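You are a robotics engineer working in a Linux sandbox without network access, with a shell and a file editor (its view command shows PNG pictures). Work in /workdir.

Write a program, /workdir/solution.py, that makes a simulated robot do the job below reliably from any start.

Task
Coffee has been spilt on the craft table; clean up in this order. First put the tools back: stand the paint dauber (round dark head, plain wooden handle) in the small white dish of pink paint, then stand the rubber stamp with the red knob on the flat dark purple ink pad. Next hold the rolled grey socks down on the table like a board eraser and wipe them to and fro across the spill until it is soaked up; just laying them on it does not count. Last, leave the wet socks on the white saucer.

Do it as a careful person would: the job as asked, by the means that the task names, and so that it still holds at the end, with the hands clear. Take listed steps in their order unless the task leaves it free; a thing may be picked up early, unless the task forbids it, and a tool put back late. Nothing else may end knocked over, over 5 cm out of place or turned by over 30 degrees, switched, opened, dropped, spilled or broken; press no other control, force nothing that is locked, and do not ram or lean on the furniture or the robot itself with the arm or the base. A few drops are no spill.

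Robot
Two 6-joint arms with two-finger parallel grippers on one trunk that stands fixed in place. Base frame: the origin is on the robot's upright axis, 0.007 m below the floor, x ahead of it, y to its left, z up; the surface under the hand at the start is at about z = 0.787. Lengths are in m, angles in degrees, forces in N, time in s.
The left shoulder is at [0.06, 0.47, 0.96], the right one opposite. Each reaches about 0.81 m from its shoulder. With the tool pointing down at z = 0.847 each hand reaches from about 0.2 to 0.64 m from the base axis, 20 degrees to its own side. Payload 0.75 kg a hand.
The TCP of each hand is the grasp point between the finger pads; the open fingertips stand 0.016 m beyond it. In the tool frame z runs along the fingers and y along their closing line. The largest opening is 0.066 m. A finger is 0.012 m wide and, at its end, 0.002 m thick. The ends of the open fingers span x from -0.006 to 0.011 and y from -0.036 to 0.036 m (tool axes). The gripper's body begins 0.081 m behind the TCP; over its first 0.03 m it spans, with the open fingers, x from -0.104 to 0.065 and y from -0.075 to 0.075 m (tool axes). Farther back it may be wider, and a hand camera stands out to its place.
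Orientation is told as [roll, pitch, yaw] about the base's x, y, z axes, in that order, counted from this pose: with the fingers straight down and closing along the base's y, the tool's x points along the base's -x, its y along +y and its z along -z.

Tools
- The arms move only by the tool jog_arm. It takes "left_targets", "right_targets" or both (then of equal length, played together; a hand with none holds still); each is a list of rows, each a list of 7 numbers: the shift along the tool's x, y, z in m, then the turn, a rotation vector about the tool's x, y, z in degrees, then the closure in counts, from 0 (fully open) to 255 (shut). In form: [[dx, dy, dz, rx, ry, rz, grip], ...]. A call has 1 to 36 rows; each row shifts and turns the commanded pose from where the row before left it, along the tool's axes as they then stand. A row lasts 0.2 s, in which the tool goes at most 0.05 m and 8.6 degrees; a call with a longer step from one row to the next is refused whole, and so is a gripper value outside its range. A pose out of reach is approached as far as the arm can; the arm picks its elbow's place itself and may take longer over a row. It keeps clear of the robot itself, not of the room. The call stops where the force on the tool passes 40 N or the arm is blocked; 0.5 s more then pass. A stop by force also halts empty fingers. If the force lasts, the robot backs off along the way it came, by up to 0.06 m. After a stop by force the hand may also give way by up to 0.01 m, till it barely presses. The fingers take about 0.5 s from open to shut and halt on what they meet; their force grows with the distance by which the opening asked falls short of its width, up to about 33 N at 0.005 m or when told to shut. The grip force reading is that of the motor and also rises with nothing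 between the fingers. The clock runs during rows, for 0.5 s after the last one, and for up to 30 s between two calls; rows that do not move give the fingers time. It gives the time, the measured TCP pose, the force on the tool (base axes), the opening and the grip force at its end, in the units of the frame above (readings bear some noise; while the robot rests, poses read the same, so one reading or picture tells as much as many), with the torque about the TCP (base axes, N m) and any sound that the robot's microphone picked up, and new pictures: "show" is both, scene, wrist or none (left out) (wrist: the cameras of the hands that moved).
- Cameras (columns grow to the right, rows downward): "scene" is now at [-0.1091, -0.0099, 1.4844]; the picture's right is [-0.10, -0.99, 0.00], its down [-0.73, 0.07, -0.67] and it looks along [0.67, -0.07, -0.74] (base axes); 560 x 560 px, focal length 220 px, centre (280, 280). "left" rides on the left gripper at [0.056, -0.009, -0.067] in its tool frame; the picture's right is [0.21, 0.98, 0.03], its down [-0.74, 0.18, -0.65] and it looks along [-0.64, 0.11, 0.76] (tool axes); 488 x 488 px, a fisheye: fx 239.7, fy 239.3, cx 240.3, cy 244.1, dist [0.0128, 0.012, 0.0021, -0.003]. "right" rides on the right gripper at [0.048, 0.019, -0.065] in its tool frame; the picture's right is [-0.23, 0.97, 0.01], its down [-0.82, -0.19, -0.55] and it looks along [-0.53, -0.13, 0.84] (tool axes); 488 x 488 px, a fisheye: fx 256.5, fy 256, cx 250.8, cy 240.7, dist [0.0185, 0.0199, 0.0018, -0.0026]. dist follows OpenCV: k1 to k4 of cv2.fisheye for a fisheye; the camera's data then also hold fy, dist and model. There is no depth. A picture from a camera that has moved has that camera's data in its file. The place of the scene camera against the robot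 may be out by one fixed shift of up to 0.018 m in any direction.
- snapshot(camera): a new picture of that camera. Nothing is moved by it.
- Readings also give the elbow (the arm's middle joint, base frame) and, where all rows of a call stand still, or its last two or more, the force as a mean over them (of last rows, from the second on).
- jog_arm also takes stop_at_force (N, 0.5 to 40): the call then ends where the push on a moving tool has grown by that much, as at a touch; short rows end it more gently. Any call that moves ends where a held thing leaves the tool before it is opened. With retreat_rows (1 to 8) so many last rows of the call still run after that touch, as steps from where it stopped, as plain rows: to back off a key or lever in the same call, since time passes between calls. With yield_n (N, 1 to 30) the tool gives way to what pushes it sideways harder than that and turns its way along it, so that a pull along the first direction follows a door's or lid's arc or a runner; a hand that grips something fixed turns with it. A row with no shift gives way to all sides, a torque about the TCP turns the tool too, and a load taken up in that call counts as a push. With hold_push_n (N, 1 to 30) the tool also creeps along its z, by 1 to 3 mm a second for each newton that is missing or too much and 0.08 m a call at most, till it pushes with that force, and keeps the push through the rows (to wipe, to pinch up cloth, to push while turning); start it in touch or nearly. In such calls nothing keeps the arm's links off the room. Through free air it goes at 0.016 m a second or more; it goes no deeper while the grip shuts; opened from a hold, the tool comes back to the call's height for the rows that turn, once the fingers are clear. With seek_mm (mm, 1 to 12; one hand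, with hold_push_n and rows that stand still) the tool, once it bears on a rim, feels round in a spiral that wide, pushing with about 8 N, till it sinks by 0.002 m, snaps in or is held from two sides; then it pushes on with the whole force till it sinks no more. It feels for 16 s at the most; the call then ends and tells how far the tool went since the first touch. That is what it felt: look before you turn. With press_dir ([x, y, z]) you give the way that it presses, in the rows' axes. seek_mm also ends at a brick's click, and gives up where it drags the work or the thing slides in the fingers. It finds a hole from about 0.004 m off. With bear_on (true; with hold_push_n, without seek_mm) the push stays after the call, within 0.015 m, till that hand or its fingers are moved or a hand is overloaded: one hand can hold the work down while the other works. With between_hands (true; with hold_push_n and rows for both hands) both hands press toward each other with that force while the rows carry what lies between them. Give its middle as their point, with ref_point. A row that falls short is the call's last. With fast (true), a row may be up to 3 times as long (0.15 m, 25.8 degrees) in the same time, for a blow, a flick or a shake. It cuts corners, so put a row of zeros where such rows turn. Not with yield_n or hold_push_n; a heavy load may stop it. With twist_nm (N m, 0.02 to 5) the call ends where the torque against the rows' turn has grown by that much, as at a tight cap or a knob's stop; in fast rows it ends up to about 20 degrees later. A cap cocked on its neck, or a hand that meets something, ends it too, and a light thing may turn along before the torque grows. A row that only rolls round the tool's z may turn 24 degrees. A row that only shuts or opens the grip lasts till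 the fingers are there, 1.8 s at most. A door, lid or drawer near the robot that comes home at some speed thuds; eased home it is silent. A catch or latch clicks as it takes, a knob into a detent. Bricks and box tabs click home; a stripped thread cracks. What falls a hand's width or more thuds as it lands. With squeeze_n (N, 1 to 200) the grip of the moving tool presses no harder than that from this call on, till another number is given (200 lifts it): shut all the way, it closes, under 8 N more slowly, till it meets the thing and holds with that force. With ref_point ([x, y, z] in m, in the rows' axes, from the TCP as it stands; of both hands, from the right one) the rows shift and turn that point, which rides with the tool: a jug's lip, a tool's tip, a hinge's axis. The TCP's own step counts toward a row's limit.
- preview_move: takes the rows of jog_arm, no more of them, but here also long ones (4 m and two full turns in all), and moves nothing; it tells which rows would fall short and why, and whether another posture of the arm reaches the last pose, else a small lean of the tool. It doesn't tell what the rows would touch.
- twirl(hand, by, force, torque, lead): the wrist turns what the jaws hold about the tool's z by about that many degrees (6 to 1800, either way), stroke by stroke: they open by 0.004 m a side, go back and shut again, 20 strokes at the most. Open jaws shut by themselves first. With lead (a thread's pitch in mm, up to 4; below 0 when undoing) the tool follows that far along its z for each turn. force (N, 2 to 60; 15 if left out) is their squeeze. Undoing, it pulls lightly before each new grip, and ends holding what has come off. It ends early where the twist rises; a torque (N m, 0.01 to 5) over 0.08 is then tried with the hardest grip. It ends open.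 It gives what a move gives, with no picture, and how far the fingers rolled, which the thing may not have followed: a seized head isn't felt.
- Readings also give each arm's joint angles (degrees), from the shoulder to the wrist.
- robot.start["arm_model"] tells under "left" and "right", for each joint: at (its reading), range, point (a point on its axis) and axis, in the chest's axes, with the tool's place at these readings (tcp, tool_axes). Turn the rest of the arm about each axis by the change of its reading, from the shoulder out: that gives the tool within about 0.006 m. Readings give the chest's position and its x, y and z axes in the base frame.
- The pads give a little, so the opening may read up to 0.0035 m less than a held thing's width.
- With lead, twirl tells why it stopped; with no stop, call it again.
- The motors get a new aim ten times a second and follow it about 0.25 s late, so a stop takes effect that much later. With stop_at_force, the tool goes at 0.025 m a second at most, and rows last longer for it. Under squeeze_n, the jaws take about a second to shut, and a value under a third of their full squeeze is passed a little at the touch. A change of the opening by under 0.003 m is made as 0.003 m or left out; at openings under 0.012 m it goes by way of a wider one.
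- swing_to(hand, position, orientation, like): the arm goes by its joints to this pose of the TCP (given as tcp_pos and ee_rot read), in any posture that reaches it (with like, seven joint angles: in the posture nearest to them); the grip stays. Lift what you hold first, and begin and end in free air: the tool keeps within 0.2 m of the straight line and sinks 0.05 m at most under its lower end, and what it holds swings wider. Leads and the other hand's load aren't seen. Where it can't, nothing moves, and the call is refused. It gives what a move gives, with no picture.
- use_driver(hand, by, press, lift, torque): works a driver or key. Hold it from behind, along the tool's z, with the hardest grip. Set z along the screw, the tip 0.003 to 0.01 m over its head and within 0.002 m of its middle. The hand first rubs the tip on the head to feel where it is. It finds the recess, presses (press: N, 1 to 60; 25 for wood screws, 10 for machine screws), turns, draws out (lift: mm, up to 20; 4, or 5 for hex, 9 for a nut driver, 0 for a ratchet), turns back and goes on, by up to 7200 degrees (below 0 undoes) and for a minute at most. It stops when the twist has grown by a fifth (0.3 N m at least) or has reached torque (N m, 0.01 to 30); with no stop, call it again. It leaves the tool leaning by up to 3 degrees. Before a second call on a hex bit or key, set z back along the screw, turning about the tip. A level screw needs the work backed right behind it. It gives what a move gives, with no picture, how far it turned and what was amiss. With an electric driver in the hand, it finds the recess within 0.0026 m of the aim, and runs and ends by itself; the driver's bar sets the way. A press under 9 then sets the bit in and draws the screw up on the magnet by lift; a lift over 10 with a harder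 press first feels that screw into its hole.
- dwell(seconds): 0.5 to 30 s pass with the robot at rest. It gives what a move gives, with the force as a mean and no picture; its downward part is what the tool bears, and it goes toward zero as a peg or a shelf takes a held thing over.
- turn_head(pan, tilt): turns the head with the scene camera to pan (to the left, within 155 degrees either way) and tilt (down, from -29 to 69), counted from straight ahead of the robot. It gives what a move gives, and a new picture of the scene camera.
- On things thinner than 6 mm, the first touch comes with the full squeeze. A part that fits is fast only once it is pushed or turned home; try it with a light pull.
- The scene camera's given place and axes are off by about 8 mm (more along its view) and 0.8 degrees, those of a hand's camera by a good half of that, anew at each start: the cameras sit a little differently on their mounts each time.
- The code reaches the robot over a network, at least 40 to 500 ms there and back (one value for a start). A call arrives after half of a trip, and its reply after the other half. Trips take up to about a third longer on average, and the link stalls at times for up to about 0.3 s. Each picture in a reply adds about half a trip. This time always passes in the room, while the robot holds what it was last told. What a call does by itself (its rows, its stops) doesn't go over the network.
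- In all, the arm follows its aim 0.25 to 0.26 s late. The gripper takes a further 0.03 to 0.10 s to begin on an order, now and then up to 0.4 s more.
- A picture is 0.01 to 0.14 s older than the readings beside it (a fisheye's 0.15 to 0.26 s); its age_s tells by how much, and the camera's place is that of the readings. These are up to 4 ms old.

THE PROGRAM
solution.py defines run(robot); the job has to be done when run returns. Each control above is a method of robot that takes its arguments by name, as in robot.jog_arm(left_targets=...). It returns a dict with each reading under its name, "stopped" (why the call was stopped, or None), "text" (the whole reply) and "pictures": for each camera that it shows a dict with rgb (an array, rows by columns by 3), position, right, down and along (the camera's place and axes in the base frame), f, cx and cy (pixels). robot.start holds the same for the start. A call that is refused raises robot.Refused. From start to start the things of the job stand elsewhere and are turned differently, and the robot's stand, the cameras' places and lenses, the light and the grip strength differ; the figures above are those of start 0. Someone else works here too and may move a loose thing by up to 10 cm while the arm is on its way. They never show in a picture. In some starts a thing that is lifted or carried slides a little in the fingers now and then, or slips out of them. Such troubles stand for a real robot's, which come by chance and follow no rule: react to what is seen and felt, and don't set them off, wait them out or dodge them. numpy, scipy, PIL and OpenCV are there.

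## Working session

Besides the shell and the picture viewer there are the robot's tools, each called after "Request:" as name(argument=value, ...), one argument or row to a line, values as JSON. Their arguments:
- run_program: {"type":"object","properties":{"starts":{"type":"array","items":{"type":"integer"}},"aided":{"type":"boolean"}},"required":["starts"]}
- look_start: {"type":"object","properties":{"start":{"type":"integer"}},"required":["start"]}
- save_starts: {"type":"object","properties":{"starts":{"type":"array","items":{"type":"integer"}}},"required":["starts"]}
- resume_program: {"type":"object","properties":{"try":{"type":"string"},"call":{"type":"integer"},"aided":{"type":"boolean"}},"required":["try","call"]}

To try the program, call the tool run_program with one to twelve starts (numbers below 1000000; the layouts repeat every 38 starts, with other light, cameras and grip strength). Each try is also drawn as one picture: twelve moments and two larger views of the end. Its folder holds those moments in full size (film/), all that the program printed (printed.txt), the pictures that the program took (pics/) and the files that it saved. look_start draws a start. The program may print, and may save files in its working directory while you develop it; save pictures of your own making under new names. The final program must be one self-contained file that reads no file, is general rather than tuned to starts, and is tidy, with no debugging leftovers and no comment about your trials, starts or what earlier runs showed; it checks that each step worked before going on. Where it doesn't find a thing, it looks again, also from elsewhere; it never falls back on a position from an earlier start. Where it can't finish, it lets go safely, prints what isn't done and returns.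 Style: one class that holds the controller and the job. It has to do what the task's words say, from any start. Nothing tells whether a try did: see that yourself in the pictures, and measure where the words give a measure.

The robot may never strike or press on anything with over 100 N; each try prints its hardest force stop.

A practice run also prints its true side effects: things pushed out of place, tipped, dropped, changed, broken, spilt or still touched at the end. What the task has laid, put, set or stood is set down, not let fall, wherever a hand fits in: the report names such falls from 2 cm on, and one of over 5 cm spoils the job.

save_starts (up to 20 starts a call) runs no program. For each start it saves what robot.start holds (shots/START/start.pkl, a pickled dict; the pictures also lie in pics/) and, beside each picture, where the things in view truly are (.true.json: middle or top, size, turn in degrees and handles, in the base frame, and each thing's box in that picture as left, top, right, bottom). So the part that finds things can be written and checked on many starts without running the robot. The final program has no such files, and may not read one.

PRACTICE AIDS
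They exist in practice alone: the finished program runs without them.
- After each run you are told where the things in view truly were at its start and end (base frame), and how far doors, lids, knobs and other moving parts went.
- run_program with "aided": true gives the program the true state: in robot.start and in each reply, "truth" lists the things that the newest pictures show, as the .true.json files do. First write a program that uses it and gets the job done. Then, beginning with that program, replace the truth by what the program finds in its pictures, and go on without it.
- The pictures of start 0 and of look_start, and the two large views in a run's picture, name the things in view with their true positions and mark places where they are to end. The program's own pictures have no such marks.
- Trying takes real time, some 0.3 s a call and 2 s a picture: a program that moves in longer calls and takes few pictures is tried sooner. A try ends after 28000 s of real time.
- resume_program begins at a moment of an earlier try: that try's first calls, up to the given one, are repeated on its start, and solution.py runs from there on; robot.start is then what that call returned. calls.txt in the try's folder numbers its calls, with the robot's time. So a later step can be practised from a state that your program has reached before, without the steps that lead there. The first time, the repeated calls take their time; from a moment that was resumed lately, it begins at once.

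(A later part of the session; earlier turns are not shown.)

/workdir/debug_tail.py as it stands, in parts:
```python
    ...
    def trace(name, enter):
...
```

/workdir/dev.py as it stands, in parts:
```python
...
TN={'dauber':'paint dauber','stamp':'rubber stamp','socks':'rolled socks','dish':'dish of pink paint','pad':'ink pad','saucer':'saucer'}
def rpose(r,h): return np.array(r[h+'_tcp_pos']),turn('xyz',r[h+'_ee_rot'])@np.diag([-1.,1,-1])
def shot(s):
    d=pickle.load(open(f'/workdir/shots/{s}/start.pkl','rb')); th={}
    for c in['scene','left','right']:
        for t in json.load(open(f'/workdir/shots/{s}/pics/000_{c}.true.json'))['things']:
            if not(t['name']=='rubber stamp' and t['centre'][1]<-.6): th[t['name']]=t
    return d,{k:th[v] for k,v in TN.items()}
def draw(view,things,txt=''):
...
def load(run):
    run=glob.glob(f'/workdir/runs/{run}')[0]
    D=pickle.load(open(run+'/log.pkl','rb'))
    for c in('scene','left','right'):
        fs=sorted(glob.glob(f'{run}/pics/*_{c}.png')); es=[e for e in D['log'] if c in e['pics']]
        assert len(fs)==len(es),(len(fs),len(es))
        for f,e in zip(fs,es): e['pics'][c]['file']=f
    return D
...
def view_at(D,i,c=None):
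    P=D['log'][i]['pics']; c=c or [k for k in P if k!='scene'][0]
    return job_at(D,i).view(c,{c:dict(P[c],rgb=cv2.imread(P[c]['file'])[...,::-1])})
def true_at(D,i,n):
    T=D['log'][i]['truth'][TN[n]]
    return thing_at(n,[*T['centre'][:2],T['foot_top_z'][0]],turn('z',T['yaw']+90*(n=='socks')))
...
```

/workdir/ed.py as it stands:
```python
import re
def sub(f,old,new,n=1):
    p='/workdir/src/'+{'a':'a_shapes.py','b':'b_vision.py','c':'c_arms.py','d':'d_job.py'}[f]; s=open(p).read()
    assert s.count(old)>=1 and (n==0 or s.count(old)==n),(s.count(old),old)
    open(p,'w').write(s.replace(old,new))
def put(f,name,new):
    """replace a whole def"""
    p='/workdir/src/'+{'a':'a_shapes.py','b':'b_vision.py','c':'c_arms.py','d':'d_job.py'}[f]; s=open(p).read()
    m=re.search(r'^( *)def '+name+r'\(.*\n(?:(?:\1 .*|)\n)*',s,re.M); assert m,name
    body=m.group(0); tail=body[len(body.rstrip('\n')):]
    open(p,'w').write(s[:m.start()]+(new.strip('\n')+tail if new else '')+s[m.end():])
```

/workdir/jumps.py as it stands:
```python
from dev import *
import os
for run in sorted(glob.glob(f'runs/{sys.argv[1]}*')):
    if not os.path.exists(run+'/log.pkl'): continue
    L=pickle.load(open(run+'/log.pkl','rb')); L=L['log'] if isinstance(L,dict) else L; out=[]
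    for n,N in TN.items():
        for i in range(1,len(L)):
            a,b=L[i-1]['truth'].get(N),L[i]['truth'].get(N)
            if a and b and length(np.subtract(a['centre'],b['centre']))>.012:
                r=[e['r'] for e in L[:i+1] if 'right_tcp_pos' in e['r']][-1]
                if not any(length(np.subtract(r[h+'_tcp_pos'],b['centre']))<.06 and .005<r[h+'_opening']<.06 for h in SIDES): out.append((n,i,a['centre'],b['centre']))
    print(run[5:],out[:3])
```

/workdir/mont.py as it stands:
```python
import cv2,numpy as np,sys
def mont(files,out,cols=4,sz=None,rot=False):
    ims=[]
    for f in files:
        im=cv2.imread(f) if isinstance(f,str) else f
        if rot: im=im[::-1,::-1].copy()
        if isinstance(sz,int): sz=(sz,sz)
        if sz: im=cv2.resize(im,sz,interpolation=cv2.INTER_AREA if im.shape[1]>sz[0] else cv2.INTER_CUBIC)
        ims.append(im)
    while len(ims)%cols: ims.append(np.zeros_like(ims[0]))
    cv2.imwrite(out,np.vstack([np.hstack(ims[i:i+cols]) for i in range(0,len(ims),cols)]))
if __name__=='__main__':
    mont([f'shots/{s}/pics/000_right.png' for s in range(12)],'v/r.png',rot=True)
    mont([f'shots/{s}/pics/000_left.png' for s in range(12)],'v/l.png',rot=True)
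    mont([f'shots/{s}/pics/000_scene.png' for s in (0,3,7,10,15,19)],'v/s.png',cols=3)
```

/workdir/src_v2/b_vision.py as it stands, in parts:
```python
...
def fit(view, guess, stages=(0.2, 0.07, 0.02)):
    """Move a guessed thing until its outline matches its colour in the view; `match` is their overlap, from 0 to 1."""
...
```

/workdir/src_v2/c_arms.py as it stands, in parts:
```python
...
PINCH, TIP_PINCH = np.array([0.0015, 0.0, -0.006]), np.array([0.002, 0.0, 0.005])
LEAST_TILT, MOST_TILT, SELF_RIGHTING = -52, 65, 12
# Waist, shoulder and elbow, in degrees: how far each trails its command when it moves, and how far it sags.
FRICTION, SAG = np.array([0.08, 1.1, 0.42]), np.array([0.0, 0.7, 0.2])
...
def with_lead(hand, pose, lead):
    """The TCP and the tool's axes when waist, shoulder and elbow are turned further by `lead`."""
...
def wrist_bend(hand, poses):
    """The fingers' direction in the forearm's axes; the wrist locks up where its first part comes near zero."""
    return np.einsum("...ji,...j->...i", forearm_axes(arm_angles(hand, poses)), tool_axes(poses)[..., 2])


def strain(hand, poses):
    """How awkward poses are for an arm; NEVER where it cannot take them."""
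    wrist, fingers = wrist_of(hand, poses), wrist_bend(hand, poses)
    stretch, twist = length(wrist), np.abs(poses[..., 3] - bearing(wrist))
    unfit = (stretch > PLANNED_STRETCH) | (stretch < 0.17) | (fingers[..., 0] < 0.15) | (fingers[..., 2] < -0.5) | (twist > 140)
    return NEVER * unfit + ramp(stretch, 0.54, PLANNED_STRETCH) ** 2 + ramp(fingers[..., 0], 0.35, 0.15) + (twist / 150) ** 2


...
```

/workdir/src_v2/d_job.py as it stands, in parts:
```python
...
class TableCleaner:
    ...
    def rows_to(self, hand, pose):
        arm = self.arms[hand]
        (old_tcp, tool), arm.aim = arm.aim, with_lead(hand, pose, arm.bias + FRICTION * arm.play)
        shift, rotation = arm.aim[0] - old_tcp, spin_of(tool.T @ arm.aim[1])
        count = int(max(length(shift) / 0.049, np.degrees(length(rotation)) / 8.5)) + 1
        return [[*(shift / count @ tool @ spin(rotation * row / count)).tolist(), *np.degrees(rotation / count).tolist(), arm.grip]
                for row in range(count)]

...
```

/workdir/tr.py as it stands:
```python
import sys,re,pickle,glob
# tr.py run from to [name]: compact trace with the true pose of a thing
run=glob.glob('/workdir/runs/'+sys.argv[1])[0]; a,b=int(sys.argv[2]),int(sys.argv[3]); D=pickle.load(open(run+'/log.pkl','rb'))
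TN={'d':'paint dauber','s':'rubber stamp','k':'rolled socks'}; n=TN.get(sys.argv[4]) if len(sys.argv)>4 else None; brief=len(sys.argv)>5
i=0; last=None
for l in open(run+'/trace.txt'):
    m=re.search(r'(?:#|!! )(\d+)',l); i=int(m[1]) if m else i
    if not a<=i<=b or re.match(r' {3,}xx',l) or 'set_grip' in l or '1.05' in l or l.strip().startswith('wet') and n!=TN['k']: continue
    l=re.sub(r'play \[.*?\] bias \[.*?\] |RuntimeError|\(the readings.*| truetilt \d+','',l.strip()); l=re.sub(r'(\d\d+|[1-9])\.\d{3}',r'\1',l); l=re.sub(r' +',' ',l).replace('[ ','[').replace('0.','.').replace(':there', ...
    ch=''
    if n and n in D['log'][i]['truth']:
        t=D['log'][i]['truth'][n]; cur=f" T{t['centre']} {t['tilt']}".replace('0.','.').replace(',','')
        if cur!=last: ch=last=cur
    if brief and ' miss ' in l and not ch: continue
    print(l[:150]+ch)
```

Request:
run_program(
  starts=[0,3,5,44],
  aided=true,
)

```text
start 0: the program ran to its end; ended at 120 s after 51 calls; force stops 0; side effects: none; picture: runs/014_start0/film.png
truly, at the start (base frame, m): paint dauber middle [0.634, -0.067, 0.829], turned -115.0 degrees; dish of pink paint middle [0.568, 0.022, 0.799], turned 50.0 degrees; rubber stamp middle [0.571, -0.149, 0.823], turned 28.0 degrees; ink pad middle [0.518, 0.17, 0.795], turned 106.0 degrees; rolled socks middle [0.417, -0.185, 0.812], turned 110.0 degrees; saucer middle [0.358, 0.209, 0.796], turned -167.0 degrees; ticket in a laminating pouch middle [0.599, 0.216, 0.787], turned -178.0 degrees; badge blank with its print middle [0.555, 0.333, 0.789], turned 98.0 degrees; label maker q key middle [0.555, -0.322, 0.826], slid to -0.0 (shut 0.0, open 0.003); label maker a key middle [0.546, -0.343, 0.826], slid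 to -0.0 (shut 0.0, open 0.003); label maker z key middle [0.538, -0.364, 0.826], slid to -0.0 (shut 0.0, open 0.003); label maker power switch middle [0.592, -0.293, 0.829], slid to 0.0 (shut 0.0, open 0.014); label maker w key middle [0.568, -0.335, 0.826], slid to -0.0 (shut 0.0, open 0.003); label maker s key middle [0.559, -0.356, 0.826], slid to -0.0 (shut 0.0, open 0.003); label maker x key middle [0.551, -0.377, 0.826], slid to -0.0 (shut 0.0, open 0.003); label maker e key middle [0.58, -0.347, 0.826], slid to -0.0 (shut 0.0, open 0.003)
truly, at the end (base frame, m): paint dauber middle [0.321, -0.163, 0.829], turned -42.0 degrees; dish of pink paint middle [0.568, 0.022, 0.799], turned 50.0 degrees; rubber stamp middle [0.571, -0.149, 0.823], turned 28.0 degrees; ink pad middle [0.518, 0.17, 0.795], turned 106.0 degrees; rolled socks middle [0.417, -0.185, 0.812], turned 110.0 degrees; saucer middle [0.358, 0.209, 0.796], turned -167.0 degrees; label maker q key middle [0.555, -0.322, 0.826], slid to -0.0 (shut 0.0, open 0.003); label maker a key middle [0.546, -0.343, 0.826], slid to -0.0 (shut 0.0, open 0.003); label maker power switch middle [0.592, -0.293, 0.829], slid to 0.0 (shut 0.0, open 0.014); label maker w key middle [0.568, -0.335, 0.826], slid to -0.0 (shut 0.0, open 0.003); label maker s key middle [0.559, -0.356, 0.826], slid to -0.0 (shut 0.0, open 0.003); plywood door sign middle [0.4, 0.64, 0.793], turned -88.0 degrees; label maker e key middle [0.58, -0.347, 0.826], slid to -0.0 (shut 0.0, open 0.003); label maker middle [0.657, -0.387, 0.804], turned -45.0 degrees; coaster with a transfer middle [0.561, 0.605, 0.789], turned -85.0 degrees; badge blank with its print middle [0.555, 0.333, 0.789], turned 98.0 degrees
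truly, parts that move: label maker q key slides from 0 (shut) to 3 (open) mm: -0 at the start, -0 to -0 on the way, -0 at the end; label maker a key slides from 0 (shut) to 3 (open) mm: -0 at the start, -0 to -0 on the way, -0 at the end; label maker z key slides from 0 (shut) to 3 (open) mm: -0 at the start, -0 to -0 on the way, -0 at the end; label maker power switch slides from 0 (shut) to 14 (open) mm: 0 at the start, 0 to 0 on the way, 0 at the end; label maker w key slides from 0 (shut) to 3 (open) mm: -0 at the start, -0 to -0 on the way, -0 at the end; label maker s key slides from 0 (shut) to 3 (open) mm: -0 at the start, -0 to -0 on the way, -0 at the end; label maker x key slides from 0 (shut) to 3 (open) mm: -0 at the start, -0 to -0 on the way, -0 at the end; label maker e key slides from 0 (shut) to 3 (open) mm: -0 at the start, -0 to -0 on the way, -0 at the end
dauber: it slipped out of the fingers
dauber: the arm could not take a pose
dauber: the arm could not take a pose
dauber: the arm could not take a pose
dauber: the arm could not take a pose
dauber: the arm could not take a pose
dauber: the arm could not take a pose
dauber: the arm could not take a pose
dauber: the arm could not take a pose
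dauber: the arm could not take a pose
Not done: the dauber not on the dish; the stamp not on the pad; the socks not on the saucer; the coffee not soaked up

start 3: the program ran to its end; ended at 141 s after 53 calls; force stops 0; side effects: none; picture: runs/014_start3/film.png
truly, at the start (base frame, m): paint dauber middle [0.455, -0.052, 0.824], turned -149.0 degrees; dish of pink paint middle [0.535, -0.052, 0.793], turned 69.0 degrees; rubber stamp middle [0.488, -0.193, 0.817], turned -71.0 degrees; ink pad middle [0.466, 0.09, 0.789], turned 75.0 degrees; rolled socks middle [0.311, -0.481, 0.806], turned 144.0 degrees; saucer middle [0.323, 0.069, 0.792], turned 77.0 degrees; label maker q key middle [0.474, -0.4, 0.82], slid to -0.0 (shut 0.0, open 0.003); label maker a key middle [0.459, -0.418, 0.82], slid to -0.0 (shut 0.0, open 0.003); label maker z key middle [0.444, -0.435, 0.82], slid to -0.0 (shut 0.0, open 0.003); label maker w key middle [0.482, -0.417, 0.82], slid to -0.0 (shut 0.0, open 0.003); label maker s key middle [0.467, -0.434, 0.82], slid to -0.0 (shut 0.0, open 0.003); label maker power switch middle [0.518, -0.385, 0.823], slid to 0.0 (shut 0.0, open 0.014); ticket in a laminating pouch middle [0.573, 0.123, 0.782], turned 175.0 degrees; label maker e key middle [0.489, -0.433, 0.82], slid to -0.0 (shut 0.0, open 0.003); label maker clear button middle [0.437, -0.475, 0.82], slid to -0.0 (shut 0.0, open 0.003); label maker d key middle [0.475, -0.45, 0.82], slid to -0.0 (shut 0.0, open 0.003)
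truly, at the end (base frame, m): paint dauber middle [0.4, -0.314, 0.824], turned -7.0 degrees; dish of pink paint middle [0.535, -0.052, 0.793], turned 69.0 degrees; rubber stamp middle [0.487, -0.189, 0.817], turned -70.0 degrees; ink pad middle [0.466, 0.09, 0.789], turned 75.0 degrees; rolled socks middle [0.311, -0.481, 0.806], turned 144.0 degrees; saucer middle [0.323, 0.069, 0.792], turned 77.0 degrees; label maker q key middle [0.474, -0.4, 0.82], slid to -0.0 (shut 0.0, open 0.003); label maker power switch middle [0.518, -0.385, 0.823], slid to 0.0 (shut 0.0, open 0.014); label maker a key middle [0.459, -0.418, 0.82], slid to -0.0 (shut 0.0, open 0.003); label maker w key middle [0.482, -0.417, 0.82], slid to -0.0 (shut 0.0, open 0.003); label maker z key middle [0.444, -0.435, 0.82], slid to -0.0 (shut 0.0, open 0.003); label maker s key middle [0.467, -0.434, 0.82], slid to -0.0 (shut 0.0, open 0.003); label maker e key middle [0.489, -0.433, 0.82], slid to -0.0 (shut 0.0, open 0.003); label maker x key middle [0.452, -0.451, 0.82], slid to -0.0 (shut 0.0, open 0.003); label maker d key middle [0.475, -0.45, 0.82], slid to -0.0 (shut 0.0, open 0.003); label maker r key middle [0.497, -0.449, 0.82], slid to -0.0 (shut 0.0, open 0.003)
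truly, parts that move: label maker q key slides from 0 (shut) to 3 (open) mm: -0 at the start, -0 to -0 on the way, -0 at the end; label maker a key slides from 0 (shut) to 3 (open) mm: -0 at the start, -0 to -0 on the way, -0 at the end; label maker z key slides from 0 (shut) to 3 (open) mm: -0 at the start, -0 to -0 on the way, -0 at the end; label maker w key slides from 0 (shut) to 3 (open) mm: -0 at the start, -0 to -0 on the way, -0 at the end; label maker s key slides from 0 (shut) to 3 (open) mm: -0 at the start, -0 to -0 on the way, -0 at the end; label maker power switch slides from 0 (shut) to 14 (open) mm: 0 at the start, 0 to 0 on the way, 0 at the end; label maker e key slides from 0 (shut) to 3 (open) mm: -0 at the start, -0 to -0 on the way, -0 at the end; label maker clear button slides from 0 (shut) to 3 (open) mm: -0 at the start, -0 to -0 on the way, -0 at the end
dauber: it slipped out of the fingers
dauber: the arm could not take a pose
dauber: the arm could not take a pose
dauber: the arm could not take a pose
dauber: the arm could not take a pose
dauber: the arm could not take a pose
dauber: the arm could not take a pose
dauber: the arm could not take a pose
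dauber: the arm could not take a pose
Not done: the dauber not on the dish; the stamp not on the pad; the socks not on the saucer; the coffee not soaked up

start 5: the program ran to its end; ended at 285 s after 120 calls; force stops 0; side effects: none; picture: runs/014_start5/film.png
truly, at the start (base frame, m): paint dauber middle [0.526, -0.336, 0.818], turned 35.0 degrees; dish of pink paint middle [0.527, -0.067, 0.788], turned -83.0 degrees; rubber stamp middle [0.47, -0.225, 0.812], turned -1.0 degrees; ink pad middle [0.449, 0.057, 0.783], turned 72.0 degrees; rolled socks middle [0.297, -0.283, 0.801], turned 13.0 degrees; saucer middle [0.342, 0.168, 0.786], turned -22.0 degrees; label maker z key middle [0.506, -0.48, 0.815], slid to -0.0 (shut 0.0, open 0.003); label maker a key middle [0.522, -0.464, 0.815], slid to -0.0 (shut 0.0, open 0.003); label maker q key middle [0.538, -0.448, 0.815], slid to -0.0 (shut 0.0, open 0.003); label maker x key middle [0.512, -0.496, 0.815], slid to -0.0 (shut 0.0, open 0.003); label maker s key middle [0.529, -0.48, 0.815], slid to -0.0 (shut 0.0, open 0.003); label maker clear button middle [0.496, -0.519, 0.815], slid to -0.0 (shut 0.0, open 0.003); label maker w key middle [0.545, -0.464, 0.815], slid to -0.0 (shut 0.0, open 0.003); label maker c key middle [0.519, -0.513, 0.815], slid to -0.0 (shut 0.0, open 0.003); label maker d key middle [0.535, -0.497, 0.815], slid to -0.0 (shut 0.0, open 0.003); label maker e key middle [0.551, -0.481, 0.815], slid to -0.0 (shut 0.0, open 0.003)
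truly, at the end (base frame, m): paint dauber middle [0.527, -0.063, 0.823], turned 37.0 degrees; dish of pink paint middle [0.527, -0.067, 0.788], turned -83.0 degrees; rubber stamp middle [0.449, -0.364, 0.812], turned 102.0 degrees; ink pad middle [0.449, 0.057, 0.783], turned 72.0 degrees; rolled socks middle [0.297, -0.283, 0.801], turned 13.0 degrees; saucer middle [0.342, 0.168, 0.786], turned -22.0 degrees; label maker a key middle [0.522, -0.464, 0.815], slid to -0.0 (shut 0.0, open 0.003); label maker z key middle [0.506, -0.48, 0.815], slid to -0.0 (shut 0.0, open 0.003); label maker w key middle [0.545, -0.464, 0.815], slid to -0.0 (shut 0.0, open 0.003); label maker s key middle [0.529, -0.48, 0.815], slid to -0.0 (shut 0.0, open 0.003); label maker x key middle [0.512, -0.496, 0.815], slid to -0.0 (shut 0.0, open 0.003); label maker e key middle [0.551, -0.481, 0.815], slid to -0.0 (shut 0.0, open 0.003); label maker d key middle [0.535, -0.497, 0.815], slid to -0.0 (shut 0.0, open 0.003); label maker clear button middle [0.496, -0.519, 0.815], slid to -0.0 (shut 0.0, open 0.003); label maker r key middle [0.558, -0.498, 0.815], slid to -0.0 (shut 0.0, open 0.003); label maker f key middle [0.542, -0.514, 0.815], slid to -0.0 (shut 0.0, open 0.003)
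truly, parts that move: label maker z key slides from 0 (shut) to 3 (open) mm: -0 at the start, -0 to -0 on the way, -0 at the end; label maker a key slides from 0 (shut) to 3 (open) mm: -0 at the start, -0 to -0 on the way, -0 at the end; label maker q key slides from 0 (shut) to 3 (open) mm: -0 at the start, -0 to -0 on the way, -0 at the end; label maker x key slides from 0 (shut) to 3 (open) mm: -0 at the start, -0 to -0 on the way, -0 at the end; label maker s key slides from 0 (shut) to 3 (open) mm: -0 at the start, -0 to -0 on the way, -0 at the end; label maker clear button slides from 0 (shut) to 3 (open) mm: -0 at the start, -0 to -0 on the way, -0 at the end; label maker w key slides from 0 (shut) to 3 (open) mm: -0 at the start, -0 to -0 on the way, -0 at the end; label maker c key slides from 0 (shut) to 3 (open) mm: -0 at the start, -0 to -0 on the way, -0 at the end
dauber: the fingers did not close on it
dauber: it slipped out of the fingers
stamp: it slipped out of the fingers
stamp: the fingers did not close on it
stamp: the stamp lies differently than was thought
stamp: the arm could not take a pose
stamp: the arm could not take a pose
stamp: the arm could not take a pose
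stamp: the arm could not take a pose
stamp: the arm could not take a pose
stamp: the arm could not take a pose
stamp: the arm could not take a pose
Not done: the stamp not on the pad; the socks not on the saucer; the coffee not soaked up

start 44: the program ran to its end; ended at 67 s after 22 calls; force stops 0; side effects: dauber tipped; picture: runs/014_start44/film.png
truly, at the start (base frame, m): paint dauber middle [0.579, -0.082, 0.817], turned -169.0 degrees; dish of pink paint middle [0.549, 0.011, 0.787], turned -99.0 degrees; rubber stamp middle [0.508, -0.185, 0.811], turned 55.0 degrees; ink pad middle [0.462, 0.143, 0.782], turned 96.0 degrees; rolled socks middle [0.398, -0.336, 0.8], turned 126.0 degrees; saucer middle [0.332, 0.226, 0.785], turned -78.0 degrees; ticket in a laminating pouch middle [0.557, 0.199, 0.775], turned -178.0 degrees; badge blank with its print middle [0.503, 0.446, 0.777], turned 91.0 degrees; badge blank with its print middle [0.627, 0.362, 0.777], turned 155.0 degrees; label maker q key middle [0.556, -0.346, 0.814], slid to -0.0 (shut 0.0, open 0.003); label maker a key middle [0.544, -0.366, 0.814], slid to -0.0 (shut 0.0, open 0.003); label maker z key middle [0.531, -0.385, 0.814], slid to -0.0 (shut 0.0, open 0.003); label maker w key middle [0.566, -0.361, 0.814], slid to -0.0 (shut 0.0, open 0.003); label maker s key middle [0.554, -0.381, 0.814], slid to -0.0 (shut 0.0, open 0.003); badge blank with its print middle [0.603, 0.451, 0.777], turned 151.0 degrees; label maker power switch middle [0.599, -0.326, 0.817], slid to 0.0 (shut 0.0, open 0.014)
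truly, at the end (base frame, m): paint dauber middle [0.636, -0.175, 0.795], turned 61.0 degrees; dish of pink paint middle [0.549, 0.011, 0.787], turned -99.0 degrees; rubber stamp middle [0.508, -0.185, 0.811], turned 55.0 degrees; ink pad middle [0.462, 0.143, 0.782], turned 96.0 degrees; rolled socks middle [0.398, -0.336, 0.8], turned 126.0 degrees; saucer middle [0.332, 0.226, 0.785], turned -78.0 degrees; label maker clear button middle [0.529, -0.425, 0.814], slid to -0.0 (shut 0.0, open 0.003); plywood door sign middle [0.356, 0.622, 0.781], turned -88.0 degrees; label maker z key middle [0.531, -0.385, 0.814], slid to -0.0 (shut 0.0, open 0.003); badge blank with its print middle [0.503, 0.446, 0.777], turned 91.0 degrees; label maker x key middle [0.541, -0.4, 0.814], slid to -0.0 (shut 0.0, open 0.003); label maker c key middle [0.551, -0.415, 0.814], slid to -0.0 (shut 0.0, open 0.003); yarn ball middle [0.51, -0.613, 0.81], turned -25.0 degrees; label maker v key middle [0.561, -0.43, 0.814], slid to -0.0 (shut 0.0, open 0.003); label maker a key middle [0.544, -0.366, 0.814], slid to -0.0 (shut 0.0, open 0.003); label maker s key middle [0.554, -0.381, 0.814], slid to -0.0 (shut 0.0, open 0.003)
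truly, parts that move: label maker q key slides from 0 (shut) to 3 (open) mm: -0 at the start, -0 to -0 on the way, -0 at the end; label maker a key slides from 0 (shut) to 3 (open) mm: -0 at the start, -0 to -0 on the way, -0 at the end; label maker z key slides from 0 (shut) to 3 (open) mm: -0 at the start, -0 to -0 on the way, -0 at the end; label maker w key slides from 0 (shut) to 3 (open) mm: -0 at the start, -0 to -0 on the way, -0 at the end; label maker s key slides from 0 (shut) to 3 (open) mm: -0 at the start, -0 to -0 on the way, -0 at the end; label maker power switch slides from 0 (shut) to 14 (open) mm: 0 at the start, 0 to 0 on the way, 0 at the end; label maker clear button slides from 0 (shut) to 3 (open) mm: -0 at the start, -0 to -0 on the way, -0 at the end; label maker x key slides from 0 (shut) to 3 (open) mm: -0 at the start, -0 to -0 on the way, -0 at the end
dauber: it slipped out of the fingers
dauber: no way was found to reach it or its place
dauber: no way was found to reach it or its place
dauber: no way was found to reach it or its place
Not done: the dauber not on the dish; the stamp not on the pad; the socks not on the saucer; the coffee not soaked up
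```

```bash
cd /workdir && for s in 0 3 5; do grep -m3 '!!' runs/014_start$s/trace.txt | cut -c1-520; done; python3 - <<'EOF'
from dev import *
for s in (0,3,5):
    D=pickle.load(open(f'runs/014_start{s}/log.pkl','rb')); k=[i for i,e in enumerate(D['log']) if 'out of reach' in e['r']['text']][0]
    for i in range(k-3,k+3):
        r=D['log'][i]['r']
        if 'right_tcp_pos' in r: print(s,i,r['right_tcp_pos'],r['right_ee_rot'],r['right_joint angles'])
print([(j['at'],j['range']) for j in shot(0)[0]['arm_model']['right']['joints']] if 'joints' in shot(0)[0]['arm_model']['right'] else shot(0)[0]['arm_model']['right'])
EOF
python3 tr.py 014_start0 14 36 d b
```

```text
    !! 42 jog_arm None ['right hand out of reach, approached as far as the arm can: row 5 (row 5: joint 5 at its end (1 is at the shoulder); short by 0.017 m and 0.0 degrees)']
   !! 43 jog_arm None ['right hand out of reach, approached as far as the arm can: row 1 (row 1: joint 5 at its end (1 is at the shoulder); short by 0.012 m and 1.0 degrees)']
   !! 44 jog_arm None ['right hand out of reach, approached as far as the arm can: row 1 (row 1: joint 5 at its end (1 is at the shoulder); short by 0.012 m and 1.0 degrees)']
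   !! 45 jog_arm None ['right hand out of reach, approached as far as the arm can: row 1 (row 1: joint 5 at its end (1 is at the shoulder); short by 0.004 m and 0.0 degrees)']
   !! 46 jog_arm None ['right hand out of reach, approached as far as the arm can: row 1 (row 1: joint 5 at its end (1 is at the shoulder); short by 0.012 m and 0.0 degrees)']
   !! 47 jog_arm None ['right hand out of reach, approached as far as the arm can: row 1 (row 1: joint 5 at its end (1 is at the shoulder); short by 0.012 m and 0.0 degrees)']
    !! 113 jog_arm None ['right hand out of reach, approached as far as the arm can: row 2 (row 2: joint 5 at its end (1 is at the shoulder); short by 0.005 m and 0.0 degrees)']
   !! 114 jog_arm None ['right hand out of reach, approached as far as the arm can: row 1 (row 1: joint 5 at its end (1 is at the shoulder); short by 0.009 m and 0.0 degrees)']
   !! 115 jog_arm None ['right hand out of reach, approached as far as the arm can: row 1 (row 1: joint 5 at its end (1 is at the shoulder); short by 0.009 m and 0.0 degrees)']
0 39 [0.3212, -0.1557, 0.849] [-0.2, 50.1, 35.5] [46.3, 54.5, 0.0, 56.8, 9.3, 118.1, 11.3]
0 40 [0.3193, -0.1587, 0.848] [-0.3, 50.9, 35.3] [46.2, 54.4, 0.0, 57.6, 9.3, 118.2, 11.2]
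0 41 [0.3192, -0.1588, 0.8466] [-0.3, 50.8, 35.2] [46.2, 54.4, 0.0, 57.9, 9.3, 117.8, 11.3]
0 42 [0.3353, -0.1477, 0.8829] [0.2, 49.9, 35.8] [45.8, 55.6, 0.0, 47.6, 9.7, 125.9, 12.1]
0 43 [0.3353, -0.1476, 0.8829] [0.2, 49.9, 35.8] [45.8, 55.7, 0.0, 47.5, 9.7, 125.9, 12.2]
0 44 [0.3358, -0.1475, 0.8812] [0.1, 49.6, 35.5] [45.8, 55.7, 0.0, 47.7, 9.7, 125.4, 12.3]
3 42 [0.398, -0.317, 0.8356] [0.4, 49.5, 24.4] [24.2, 48.1, 0.0, 72.0, 0.3, 109.4, 0.0]
3 43 [0.3974, -0.3181, 0.8335] [0.7, 49.3, 24.6] [24.1, 48.1, 0.0, 72.4, 0.3, 108.9, -0.2]
3 44 [0.4348, -0.3009, 0.904] [0.4, 48.1, 24.4] [24.2, 50.0, 0.0, 53.5, 0.3, 124.7, 0.0]
3 45 [0.4364, -0.3001, 0.9069] [0.4, 48.1, 24.4] [24.2, 50.3, 0.0, 52.3, 0.3, 125.6, 0.0]
3 46 [0.4366, -0.3001, 0.9073] [0.4, 48.1, 24.4] [24.2, 50.3, 0.0, 52.2, 0.3, 125.6, 0.0]
3 47 [0.4366, -0.2999, 0.9063] [0.4, 48.0, 24.4] [24.2, 50.4, 0.0, 52.3, 0.3, 125.4, 0.0]
5 110 [0.4687, -0.3679, 0.8407] [-0.1, 51.5, 15.3] [14.4, 60.9, 0.0, 46.4, -0.9, 124.3, -1.1]
5 111 [0.4687, -0.3679, 0.8407] [-0.1, 51.5, 15.3] [14.4, 60.9, 0.0, 46.3, -0.9, 124.3, -1.1]
5 112 [0.4682, -0.368, 0.8404] [0.0, 51.7, 15.3] [14.4, 60.9, 0.0, 46.5, -0.9, 124.3, -1.2]
5 113 [0.4709, -0.3672, 0.8462] [0.0, 51.2, 15.3] [14.4, 60.8, 0.0, 45.2, -0.9, 125.2, -1.1]
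5 114 [0.4731, -0.3666, 0.8477] [0.0, 50.6, 15.3] [14.4, 60.8, 0.0, 44.6, -0.9, 125.2, -1.1]
5 115 [0.4731, -0.3666, 0.8478] [0.0, 50.6, 15.3] [14.4, 60.8, 0.0, 44.6, -0.9, 125.2, -1.1]
{'at': [50.62, 10.14, 0.0, 75.05, 0.05, 95.39, 50.47], 'range': [[-175.0, 175.0], [-104.0, 70.0], [0.0, 0.0], [2.0, 178.0], [-175.0, 175.0], [-105.0, 126.0], [-175.0, 175.0]], 'point': [[0.06, -0.47, -0.048], [0.06, -0.47, 0.0], [0.06, -0.47, 0.0], [0.1307, -0.3839, 0.2848], [0.2571, -0.2298, 0.3016], [0.3204, -0.1528, 0.31], [0.3196, -0.1535, 0.2053]], 'axis': [[0.0, 0.0, 1.0], [-0.773, 0.6344, 0.0], [0.0, 0.0, 0.0], [-0.773, 0.6344, 0.0], [0.6322, 0.7702, 0.084], [-0.773, 0.6344, 0.0009], [-0.007, -0.0071, -1.0]], 'slides': [False, False, False, False, False, False, False], 'tcp': [0.319, -0.1542, 0.1103], 'tool_axes': [[-1.0, -0.002, 0.0062], [-0.002, 1.0, -0.0071], [-0.0062, -0.0071, -1.0]]}
#14 t51.0 > let_go T[.347 .008 .807] 90
xx deliver ('it slipped out of the fingers')
#15 t52.6 > survey
#17 scene dau:gone sta:.86 soc:.97 dis:.97 pad:.97 sau:.99
#17 t57.6 > search_with_hands dauber
#20 t71.9 > pick dauber
#20 plan_pick = (right [.315 .014 .815 1 4. ])
#21 scene dau:hidden sta:.90 soc:.89 dis:.95 pad:.99 sau:.98
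#21 sight = <dauber [.384 .001 .795] m.89 v1.00 lean 86 yaw 175 err [37. -7. 12.]>
#22 sight_again = <dauber [.388 .001 .797] m.88 v1.00 lean 88 yaw 176 err [41. -7. 14.]>
#23 sight_again = <dauber [.394 .001 .797] m.86 v1.00 lean 91 yaw -3 err [47. -7. 14.]>
#24 sight_again = <dauber [.393 . .798] m.85 v1.00 lean 92 yaw -3 err [46. -8. 15.]>
#25 sight_again = <dauber [.39 . .798] m.79 v1.00 lean 89 yaw 176 err [43. -8. 15.]>
#26 sight_again = <dauber [.392 . .798] m.81 v1.00 lean 90 yaw -3 err [45. -8. 15.]>
#29 t94.3 > deliver T[.348 .006 .807] 90
#29 t94.3 > put_by
#30 r to [.325 .003 .839 -3 4. ] miss [-.3 -.4 -1.8] F10 op .0141 T[.348 .005 .84] 90
#31 r to [.323 -.154 .879 35 -49] miss [.1 3.4 1. ] F28 op .0141 T[.323 -.155 .862] 4
#31 scene sta:hidden soc:hidden dis:.98 pad:.97 sau:.98
#31 held <dauber [.319 -.153 .814] m.00 v.00 lean 1 yaw -145 err [-4. 2. -4.]> tilt -50 [-.047 . .048]
#31 t10.7 > lower_to_touch right [.323 -.154 .857 35 -49]
#32 r to [.323 -.154 .871 35 -49] miss [-.9 -.4 3.4] F8 op .0141 T[.322 -.159 .856] 4
#33 r to [.323 -.154 .867 35 -49] miss [-1.3 -1.2 3.3] F7 op .0141 T[.321 -.16 .852] 4
#34 r to [.323 -.154 .863 35 -49] miss [-1.1 -1. 2.4] F7 op .0141 T[.321 -.159 .847] 4
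#35 r to [.323 -.154 .859 35 -49] miss [-1.2 -.8 2.6] F7 op .0141 T[.322 -.159 .844] 4
#36 r to [.323 -.154 .855 35 -49] miss [-1.5 -1.2 2.5] F6 op .0141 T[.321 -.16 .84] 4
```

```bash
cd /workdir && cat > e2.py <<'EOF'
from ed import *
sub('c','''def strain(hand, poses):''','''def within_wrist_range(hand, pose):
    """The pose, with less tilt if the wrist cannot bend back that far."""
    while wrist_bend(hand, pose)[2] < np.cos(np.radians(MOST_WRIST_BEND)) and abs(pose[4]) > 1:
        pose = pose * (1, 1, 1, 1, 0.98)
    return pose


def strain(hand, poses):''')
sub('c','''LEAST_TILT, MOST_TILT, SELF_RIGHTING = -52, 65, 12''','''LEAST_TILT, MOST_TILT, MOST_WRIST_BEND, SELF_RIGHTING = -52, 65, 122, 12''')
sub('d','''        (old_tcp, tool), arm.aim = arm.aim, with_lead(hand, pose, arm.bias + FRICTION * arm.play)
''','''        old_tcp, tool = arm.aim
        arm.aim = with_lead(hand, within_wrist_range(hand, pose), arm.bias + FRICTION * arm.play)
''')
EOF
python3 e2.py; python3 tr.py 014_start5 3 12 d; grep -n "did not close\|lies diff" runs/014_start5/trace.txt | head; python3 tr.py 014_start5 74 102 s b; python3 jumps.py 014; python3 - <<'EOF'
from dev import *
p=np.array([0.3353, -0.1477, 0.8829,35.8,-49.9]); print(np.degrees(np.arccos(wrist_bend('right',p)[2])),within_wrist_range('right',p))
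EOF
```

```text
#3 scene dau:moved.91 sta:moved.94 soc:moved.96 dis:moved.99 pad:moved.98 sau:moved.99 T[.526 -.336 .818] 0
<dauber [.515 -.323 .781] m.91 v1.00 lean 0 yaw 9 err [-11. 13. 5.]>
<stamp [.456 -.214 .781] m.94 v1.00 lean 0 yaw 68 err [-14. 11. 5.]>
<socks [.292 -.274 .781] m.96 v1.00 lean 0 yaw 101 err [-5. 9. 5.]>
<dish [.514 -.06 .78 ] m.99 v1.00 lean 0 yaw 8 err [-13. 7. 4.]>
<pad [.436 .06 .78 ] m.98 v1.00 lean 0 yaw 72 err [-13. 3. 4.]>
<saucer [.337 .169 .779] m.99 v1.00 lean 0 yaw -9 err [-5. 1. 3.]>
#3 t6.8 > pick dauber
#4 r to [.496 -.329 .94 17 8. ] miss [-1.3 .2 -1. ] F7 op .0659
#4 scene dau:.94 sta:.95 soc:.96 dis:.99 pad:.99 sau:.99
#4 sight = <dauber [.529 -.332 .777] m.98 v1.00 lean 1 yaw -10 err [3. 4. 1.]>
#4 plan_pick = (right [.532 -.331 .832 17.92 2. ])
#5 r to [.512 -.338 .912 17.92 2. ] miss [-1. 1.3 -1.6] F7 op .0659
#5 scene dau:.87 sta:.94 soc:.97 dis:1.00 pad:.98 sau:.99
#5 sight = <dauber [.529 -.332 .778] m.97 v1.00 lean 2 yaw -21 err [3. 4. 2.]>
#6 r to [.522 -.336 .873 17.92 2. ] miss [1.1 -.2 . ] F8 op .0659
#6 sight_again = <dauber [.53 -.333 .778] m.97 v1.00 lean 3 yaw -22 err [4. 3. 2.]>
#7 r to [.531 -.334 .833 17.92 2. ] miss [1.3 -.5 .5] F15 op .0659
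#7 sight_again = <dauber [.529 -.334 .778] m.96 v1.00 lean 2 yaw -22 err [3. 2. 2.]>
xx pick ('the fingers did not close on it')
#8 t25.9 > survey T[.512 -.343 .822] 17
#11 scene dau:.94 sta:.88 soc:.96 dis:1.00 pad:.98 sau:.99 T[.525 -.34 .818] 0
#11 t31.1 > pick dauber
#11 plan_pick = (right [.532 -.335 .834 17 25. ])
#12 r to [.506 -.343 .914 17 25. ] miss [-2. -.4 -2. ] F6 op .0659
#12 scene dau:.92 sta:.92 soc:.96 dis:.99 pad:.98 sau:.99
#12 sight = <dauber [.528 -.336 .779] m.97 v1.00 lean 1 yaw -2 err [3. 4. 3.]>
25:  xx pick RuntimeError('the fingers did not close on it')
171:  xx pick RuntimeError('the fingers did not close on it')
181:   xx sight RuntimeError('the stamp lies differently than was thought')
182:  xx pick RuntimeError('the stamp lies differently than was thought')
#74 r to [.59 -.179 .913 28.91 32] miss [-. -.9 -1.2] F23 op .0659 T[.6 -.179 .791] 92
#75 t189.3 > let_go
xx deliver ('it slipped out of the fingers')
#76 t19.9 > survey
#78 scene dau:.84 sta:gone soc:.96 dis:.99 pad:.99 sau:.99
#78 t194.9 > search_with_hands stamp
#81 t205.9 > pick stamp
#81 plan_pick = (right [.596 -.196 .803 88 4. ])
#82 scene dau:.86 sta:hidden soc:.96 dis:.99 pad:.98 sau:.99
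#82 sight = <stamp [.606 -.147 .812] m.99 v1.00 lean 103 yaw 85 err [6. 32. 38.]>
#83 sight_again = <stamp [.606 -.15 .815] m.98 v1.00 lean 105 yaw 84 err [6. 29. 41.]>
#84 sight_again = <stamp [.605 -.151 .814] m.98 v1.00 lean 104 yaw 85 err [5. 28. 4.]>
xx pick ('the fingers did not close on it')
#87 t221.5 > survey T[.607 -.143 .791] 92
#90 scene dau:.81 sta:hidden soc:.97 dis:.99 pad:.99 sau:.99
#90 t228.5 > pick stamp
#90 plan_pick = (right [.601 -.207 .802 -94.59 -35. ])
#91 scene dau:.80 sta:hidden soc:.96 dis:.99 pad:.98 sau:1.00
xx pick ('the stamp lies differently than was thought')
#91 t234.6 > survey
#93 scene dau:.83 sta:hidden soc:.97 dis:.99 pad:.99 sau:1.00
#93 t241.2 > pick stamp
#93 plan_pick = (right [.61 -.167 .806 80 4. ])
#94 scene dau:.82 sta:hidden soc:.96 dis:.98 pad:.98 sau:.97
#94 sight = <stamp [.616 -.11 .814] m.99 v1.00 lean 105 yaw 82 err [9. 33. 4.]>
#95 sight_again = <stamp [.616 -.114 .815] m.98 v1.00 lean 104 yaw 79 err [9. 29. 41.]>
#96 sight_again = <stamp [.614 -.114 .815] m.98 v1.00 lean 105 yaw 82 err [7. 29. 41.]>
#97 sight_again = <stamp [.615 -.114 .814] m.98 v1.00 lean 103 yaw 80 err [8. 29. 4.]>
#98 sight_again = <stamp [.615 -.115 .814] m.98 v1.00 lean 104 yaw 81 err [8. 28. 4.]>
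#101 t261.0 > deliver T[.608 -.142 .791] 92
#101 t261.0 > put_by
#102 r to [.607 -.17 .83 80 4. ] miss [-1. .5 -6. ] F10 op .0281 T[.607 -.142 .808] 92
014_start0 [('dauber', 12, [0.39, 0.032, 0.857], [0.347, 0.007, 0.807])]
014_start3 [('dauber', 12, [0.577, -0.15, 0.853], [0.569, -0.184, 0.801])]
014_start44 [('dauber', 12, [0.623, -0.256, 0.836], [0.636, -0.175, 0.795])]
014_start5 [('dauber', 8, [0.526, -0.336, 0.818], [0.512, -0.343, 0.822]), ('dauber', 9, [0.512, -0.343, 0.822], [0.525, -0.34, 0.818]), ('dauber', 19, [0.595, -0.159, 0.838], [0.577, -0.188, 0.792])]
125.87879117867062 [  0.335  -0.148   0.883  35.8   -46.026]
```

```bash
cd /workdir && python3 - <<'EOF'
from dev import *
D=load('014_start5')
for i in (7,8,9,10,85,86,87,88,101):
    r=D['log'][i]['r']; print(i,D['log'][i]['what'],r.get('time'),r.get('right_tcp_pos'),r.get('right_opening'),r.get('right_finger_force'),r.get('stopped'),[ (D['log'][i]['truth'][n]['centre'],D['log'][i]['truth'][n]['tilt']) for n in ('paint dauber','rubber stamp')])
# all grips so far: opening after shutting
import re,collections
O=collections.defaultdict(list)
for run in sorted(glob.glob('runs/01[1-4]*')+glob.glob('runs/008*')):
    L=pickle.load(open(run+'/log.pkl','rb'))['log']; n=None
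    for l in open(run+'/trace.txt'):
        if m:=re.search(r'> pick (\w+)',l): n=m[1]
        if m:=re.search(r'#(\d+) .*> set_grip (\w+) 255',l):
            e=L[int(m[1])+1]; O[n].append((round(e['r'][m[2]+'_opening']*1000),e['truth'][TN[n]]['tilt']))
for n in O: print(n,sorted(collections.Counter(O[n]).items()))
EOF
```

```text
7 jog_arm 24.0 [0.5328, -0.3347, 0.8336] 0.0659 0.0 None [([0.526, -0.336, 0.818], 0), ([0.47, -0.225, 0.812], 0)]
8 jog_arm 25.9 [0.5332, -0.3344, 0.8336] 0.0018 33.2 None [([0.512, -0.343, 0.822], 17), ([0.47, -0.225, 0.812], 0)]
9 jog_arm 27.5 [0.5355, -0.3339, 0.8344] 0.0659 0.1 None [([0.525, -0.34, 0.818], 0), ([0.47, -0.225, 0.812], 0)]
10 jog_arm 31.1 [0.3287, -0.4703, 1.0522] 0.0659 0.0 None [([0.525, -0.34, 0.818], 0), ([0.47, -0.225, 0.812], 0)]
85 jog_arm 218.3 [0.6017, -0.2206, 0.8318] 0.0443 1.5 None [([0.527, -0.063, 0.823], 4), ([0.6, -0.179, 0.791], 92)]
86 jog_arm 220.1 [0.6032, -0.21, 0.811] 0.0439 0.1 None [([0.527, -0.063, 0.823], 4), ([0.6, -0.179, 0.791], 92)]
87 jog_arm 221.5 [0.6021, -0.2058, 0.8086] 0.0 24.6 None [([0.527, -0.063, 0.823], 4), ([0.607, -0.143, 0.791], 92)]
88 jog_arm 223.1 [0.598, -0.1991, 0.8077] 0.0648 0.1 None [([0.527, -0.063, 0.823], 4), ([0.607, -0.143, 0.791], 92)]
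101 jog_arm 261.0 [0.6072, -0.17, 0.8069] 0.0281 33.0 None [([0.527, -0.063, 0.823], 4), ([0.608, -0.142, 0.791], 92)]
dauber [((0, 90), 3), ((0, 102), 1), ((2, 17), 1), ((10, 0), 1), ((10, 2), 1), ((10, 6), 1), ((11, 0), 7), ((11, 1), 10), ((11, 2), 5), ((11, 3), 1), ((12, 0), 2), ((12, 1), 4), ((12, 2), 2), ((12, 5), 1), ((13, 89), 1), ((14, 0), 2), ((14, 1), 5), ((14, 2), 1), ((14, 3), 2), ((14, 90), 1), ((14, 102), 1)]
stamp [((0, 92), 2), ((23, 0), 1), ((24, 0), 12), ((24, 1), 6), ((24, 2), 9), ((24, 4), 1), ((25, 0), 6), ((25, 1), 3), ((25, 2), 3), ((25, 3), 2), ((25, 4), 1), ((26, 2), 1), ((28, 92), 1)]
socks [((0, 4), 1), ((0, 7), 6), ((0, 15), 1), ((0, 17), 1), ((36, 0), 1), ((36, 1), 1), ((36, 2), 1), ((37, 0), 8), ((37, 1), 5), ((37, 3), 1), ((38, 0), 12), ((38, 1), 5), ((38, 2), 1), ((38, 3), 1), ((39, 0), 1), ((39, 2), 1), ((39, 6), 1), ((40, 0), 3), ((40, 1), 3), ((41, 1), 1), ((41, 2), 1)]
```

```bash
cd /workdir && cat > t26.py <<'EOF'
from dev import *
import re,collections
rows=[]; ims=[]
for run in sorted(glob.glob('runs/01[1-9]*')+glob.glob('runs/008*')):
    D=load(run[5:]); L=D['log']; n=None
    for l in open(run+'/trace.txt'):
        if m:=re.search(r'> pick (\w+)',l): n=m[1]
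        if (m:=re.search(r'#(\d+) .*> set_grip (\w+) 255',l)) and n=='dauber':
            i=int(m[1]); h=m[2]; e=L[i+1]; T0=L[i]['truth'][TN[n]]; T1=e['truth'][TN[n]]
            if T0['tilt']>10 or h not in L[i]['pics']: continue
            tcp,tool=rpose(L[i]['r'],h); v=view_at(D,i,h); t=fit(v,true_at(D,i,n))
            tilt=np.degrees(np.arccos(-tool[2,2])); ax=t.axes[:,2]@tool; f=(t.foot-tcp)@tool
            at=lambda z:(f+ax*(z-f[2])/ax[2])[0]*1000
            rows.append((round(tilt),run[5:],h[0],round(e['r'][h+'_opening']*1000,1),T1['tilt'],'rel',round(np.degrees(np.arctan2(-ax[0],-ax[2]))),'x@16,0,-20',round(at(.016)),round(at(0)),round(at(-.02)),'top z',round((f+.085*ax)[2]*1000),'moved',(np.subtract(T1['centre'],T0['centre'])@tool*1000).round().astype(int).tolist()))
            if run.endswith('014_start5'): ims.append(draw(v,[t],str(i)))
for r in sorted(rows): print(*r)
D=load('014_start5'); ims+=[draw(view_at(D,i),[],str(i)) for i in range(30,60) if 'right' in D['log'][i]['pics'] and D['log'][i]['r']['right_opening']<.03][:1]
D=load('013_start86'); ims+=[draw(view_at(D,i),[],str(i)) for i in range(3,20) if 'right' in D['log'][i]['pics'] and D['log'][i]['r']['right_opening']<.03][:1]
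mont(ims,'v/a.png',4,380)
EOF
python3 t26.py
```

```text
15 012_start48 r 14.0 0 rel 11 x@16,0,-20 8 5 1 top z -31 moved [-1, 0, 0]
15 013_start86 r 14.2 0 rel 10 x@16,0,-20 9 6 2 top z -32 moved [0, -1, -1]
20 008_start14 r 10.8 2 rel 18 x@16,0,-20 12 7 0 top z -29 moved [4, 0, -2]
20 008_start17 r 13.9 1 rel 21 x@16,0,-20 10 4 -4 top z -29 moved [0, -1, 0]
20 008_start5 r 14.4 1 rel 19 x@16,0,-20 7 1 -6 top z -30 moved [0, -1, 0]
20 011_start17 r 13.9 1 rel 21 x@16,0,-20 11 4 -3 top z -29 moved [-1, -1, 0]
20 014_start5 r 1.8 17 rel 18 x@16,0,-20 10 5 -2 top z -30 moved [13, -2, -9]
20 014_start5 r 14.4 1 rel 19 x@16,0,-20 9 3 -3 top z -30 moved [-1, 1, -1]
24 011_start88 r 10.9 1 rel 27 x@16,0,-20 13 5 -5 top z -29 moved [3, 0, -1]
25 008_start7 r 13.9 3 rel 24 x@16,0,-20 11 4 -5 top z -31 moved [-1, -2, 0]
25 012_start42 r 11.5 2 rel 26 x@16,0,-20 12 4 -5 top z -28 moved [2, 0, -2]
25 012_start88 r 10.9 2 rel 26 x@16,0,-20 13 5 -5 top z -30 moved [3, -2, -3]
25 013_start80 r 14.0 1 rel 26 x@16,0,-20 11 3 -7 top z -28 moved [-1, -1, -1]
25 014_start3 r 11.0 3 rel 26 x@16,0,-20 14 6 -4 top z -26 moved [3, 0, -1]
25 014_start5 r 10.8 2 rel 24 x@16,0,-20 13 6 -3 top z -29 moved [2, 0, -2]
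29 011_start47 l 14.4 3 rel 26 x@16,0,-20 10 2 -7 top z -30 moved [0, -1, 0]
30 008_start51 r 12.5 1 rel 34 x@16,0,-20 14 3 -10 top z -26 moved [0, 2, 0]
30 011_start46 r 9.9 6 rel 31 x@16,0,-20 13 3 -9 top z -28 moved [5, -1, -5]
30 011_start47 l 14.1 2 rel 25 x@16,0,-20 11 4 -6 top z -25 moved [-1, -1, 0]
30 011_start56 r 10.9 1 rel 34 x@16,0,-20 17 6 -8 top z -27 moved [0, -2, 0]
30 012_start56 r 11.7 0 rel 34 x@16,0,-20 16 5 -8 top z -27 moved [0, -1, 0]
35 014_start44 r 11.4 2 rel 42 x@16,0,-20 19 5 -13 top z -25 moved [-2, 0, -1]
39 013_start83 l 11.6 5 rel 40 x@16,0,-20 14 1 -16 top z -24 moved [0, 4, -3]
40 008_start16 l 11.7 2 rel 41 x@16,0,-20 17 3 -15 top z -23 moved [1, 4, -2]
40 008_start19 l 11.0 1 rel 44 x@16,0,-20 21 5 -14 top z -23 moved [-1, 2, 0]
40 008_start7 l 10.2 2 rel 42 x@16,0,-20 25 10 -8 top z -23 moved [0, -2, -1]
40 011_start16 l 11.2 0 rel 42 x@16,0,-20 21 6 -12 top z -25 moved [0, 2, -1]
40 011_start47 r 10.9 0 rel 44 x@16,0,-20 22 7 -12 top z -25 moved [0, 0, 0]
40 011_start49 l 11.3 0 rel 46 x@16,0,-20 21 5 -15 top z -23 moved [0, 0, 0]
40 011_start53 l 11.8 1 rel 43 x@16,0,-20 19 4 -15 top z -22 moved [1, -5, -1]
40 011_start53 l 12.2 1 rel 41 x@16,0,-20 17 3 -14 top z -22 moved [-1, 1, 0]
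40 011_start53 r 11.0 0 rel 40 x@16,0,-20 21 7 -10 top z -25 moved [-1, -2, 0]
40 012_start49 l 11.3 0 rel 46 x@16,0,-20 22 6 -15 top z -24 moved [0, -1, 0]
40 012_start53 r 10.8 0 rel 41 x@16,0,-20 22 9 -9 top z -25 moved [0, -1, 0]
40 012_start85 r 11.3 1 rel 43 x@16,0,-20 21 6 -12 top z -24 moved [0, -1, 0]
40 013_start54 l 11.6 0 rel 42 x@16,0,-20 20 5 -13 top z -24 moved [0, 0, 0]
40 013_start77 l 10.8 2 rel 45 x@16,0,-20 23 7 -13 top z -23 moved [-1, 1, -1]
40 013_start85 r 11.5 1 rel 43 x@16,0,-20 21 6 -13 top z -25 moved [0, 0, 0]
40 013_start9 r 11.0 1 rel 44 x@16,0,-20 22 7 -12 top z -26 moved [0, 0, 0]
45 008_start0 r 11.0 1 rel 47 x@16,0,-20 24 7 -14 top z -24 moved [-1, -1, -1]
45 008_start17 l 10.4 0 rel 49 x@16,0,-20 28 10 -13 top z -23 moved [1, -2, -1]
45 008_start19 r 11.2 0 rel 48 x@16,0,-20 22 5 -18 top z -21 moved [-1, 1, 1]
45 011_start17 l 11.2 1 rel 48 x@16,0,-20 25 7 -16 top z -22 moved [-3, 1, 0]
45 012_start95 r 11.4 1 rel 48 x@16,0,-20 21 4 -18 top z -22 moved [0, -2, -1]
45 013_start76 r 11.0 1 rel 45 x@16,0,-20 24 8 -12 top z -24 moved [-1, -1, -1]
45 014_start0 r 11.0 1 rel 46 x@16,0,-20 24 7 -14 top z -23 moved [-2, -1, -1]
```

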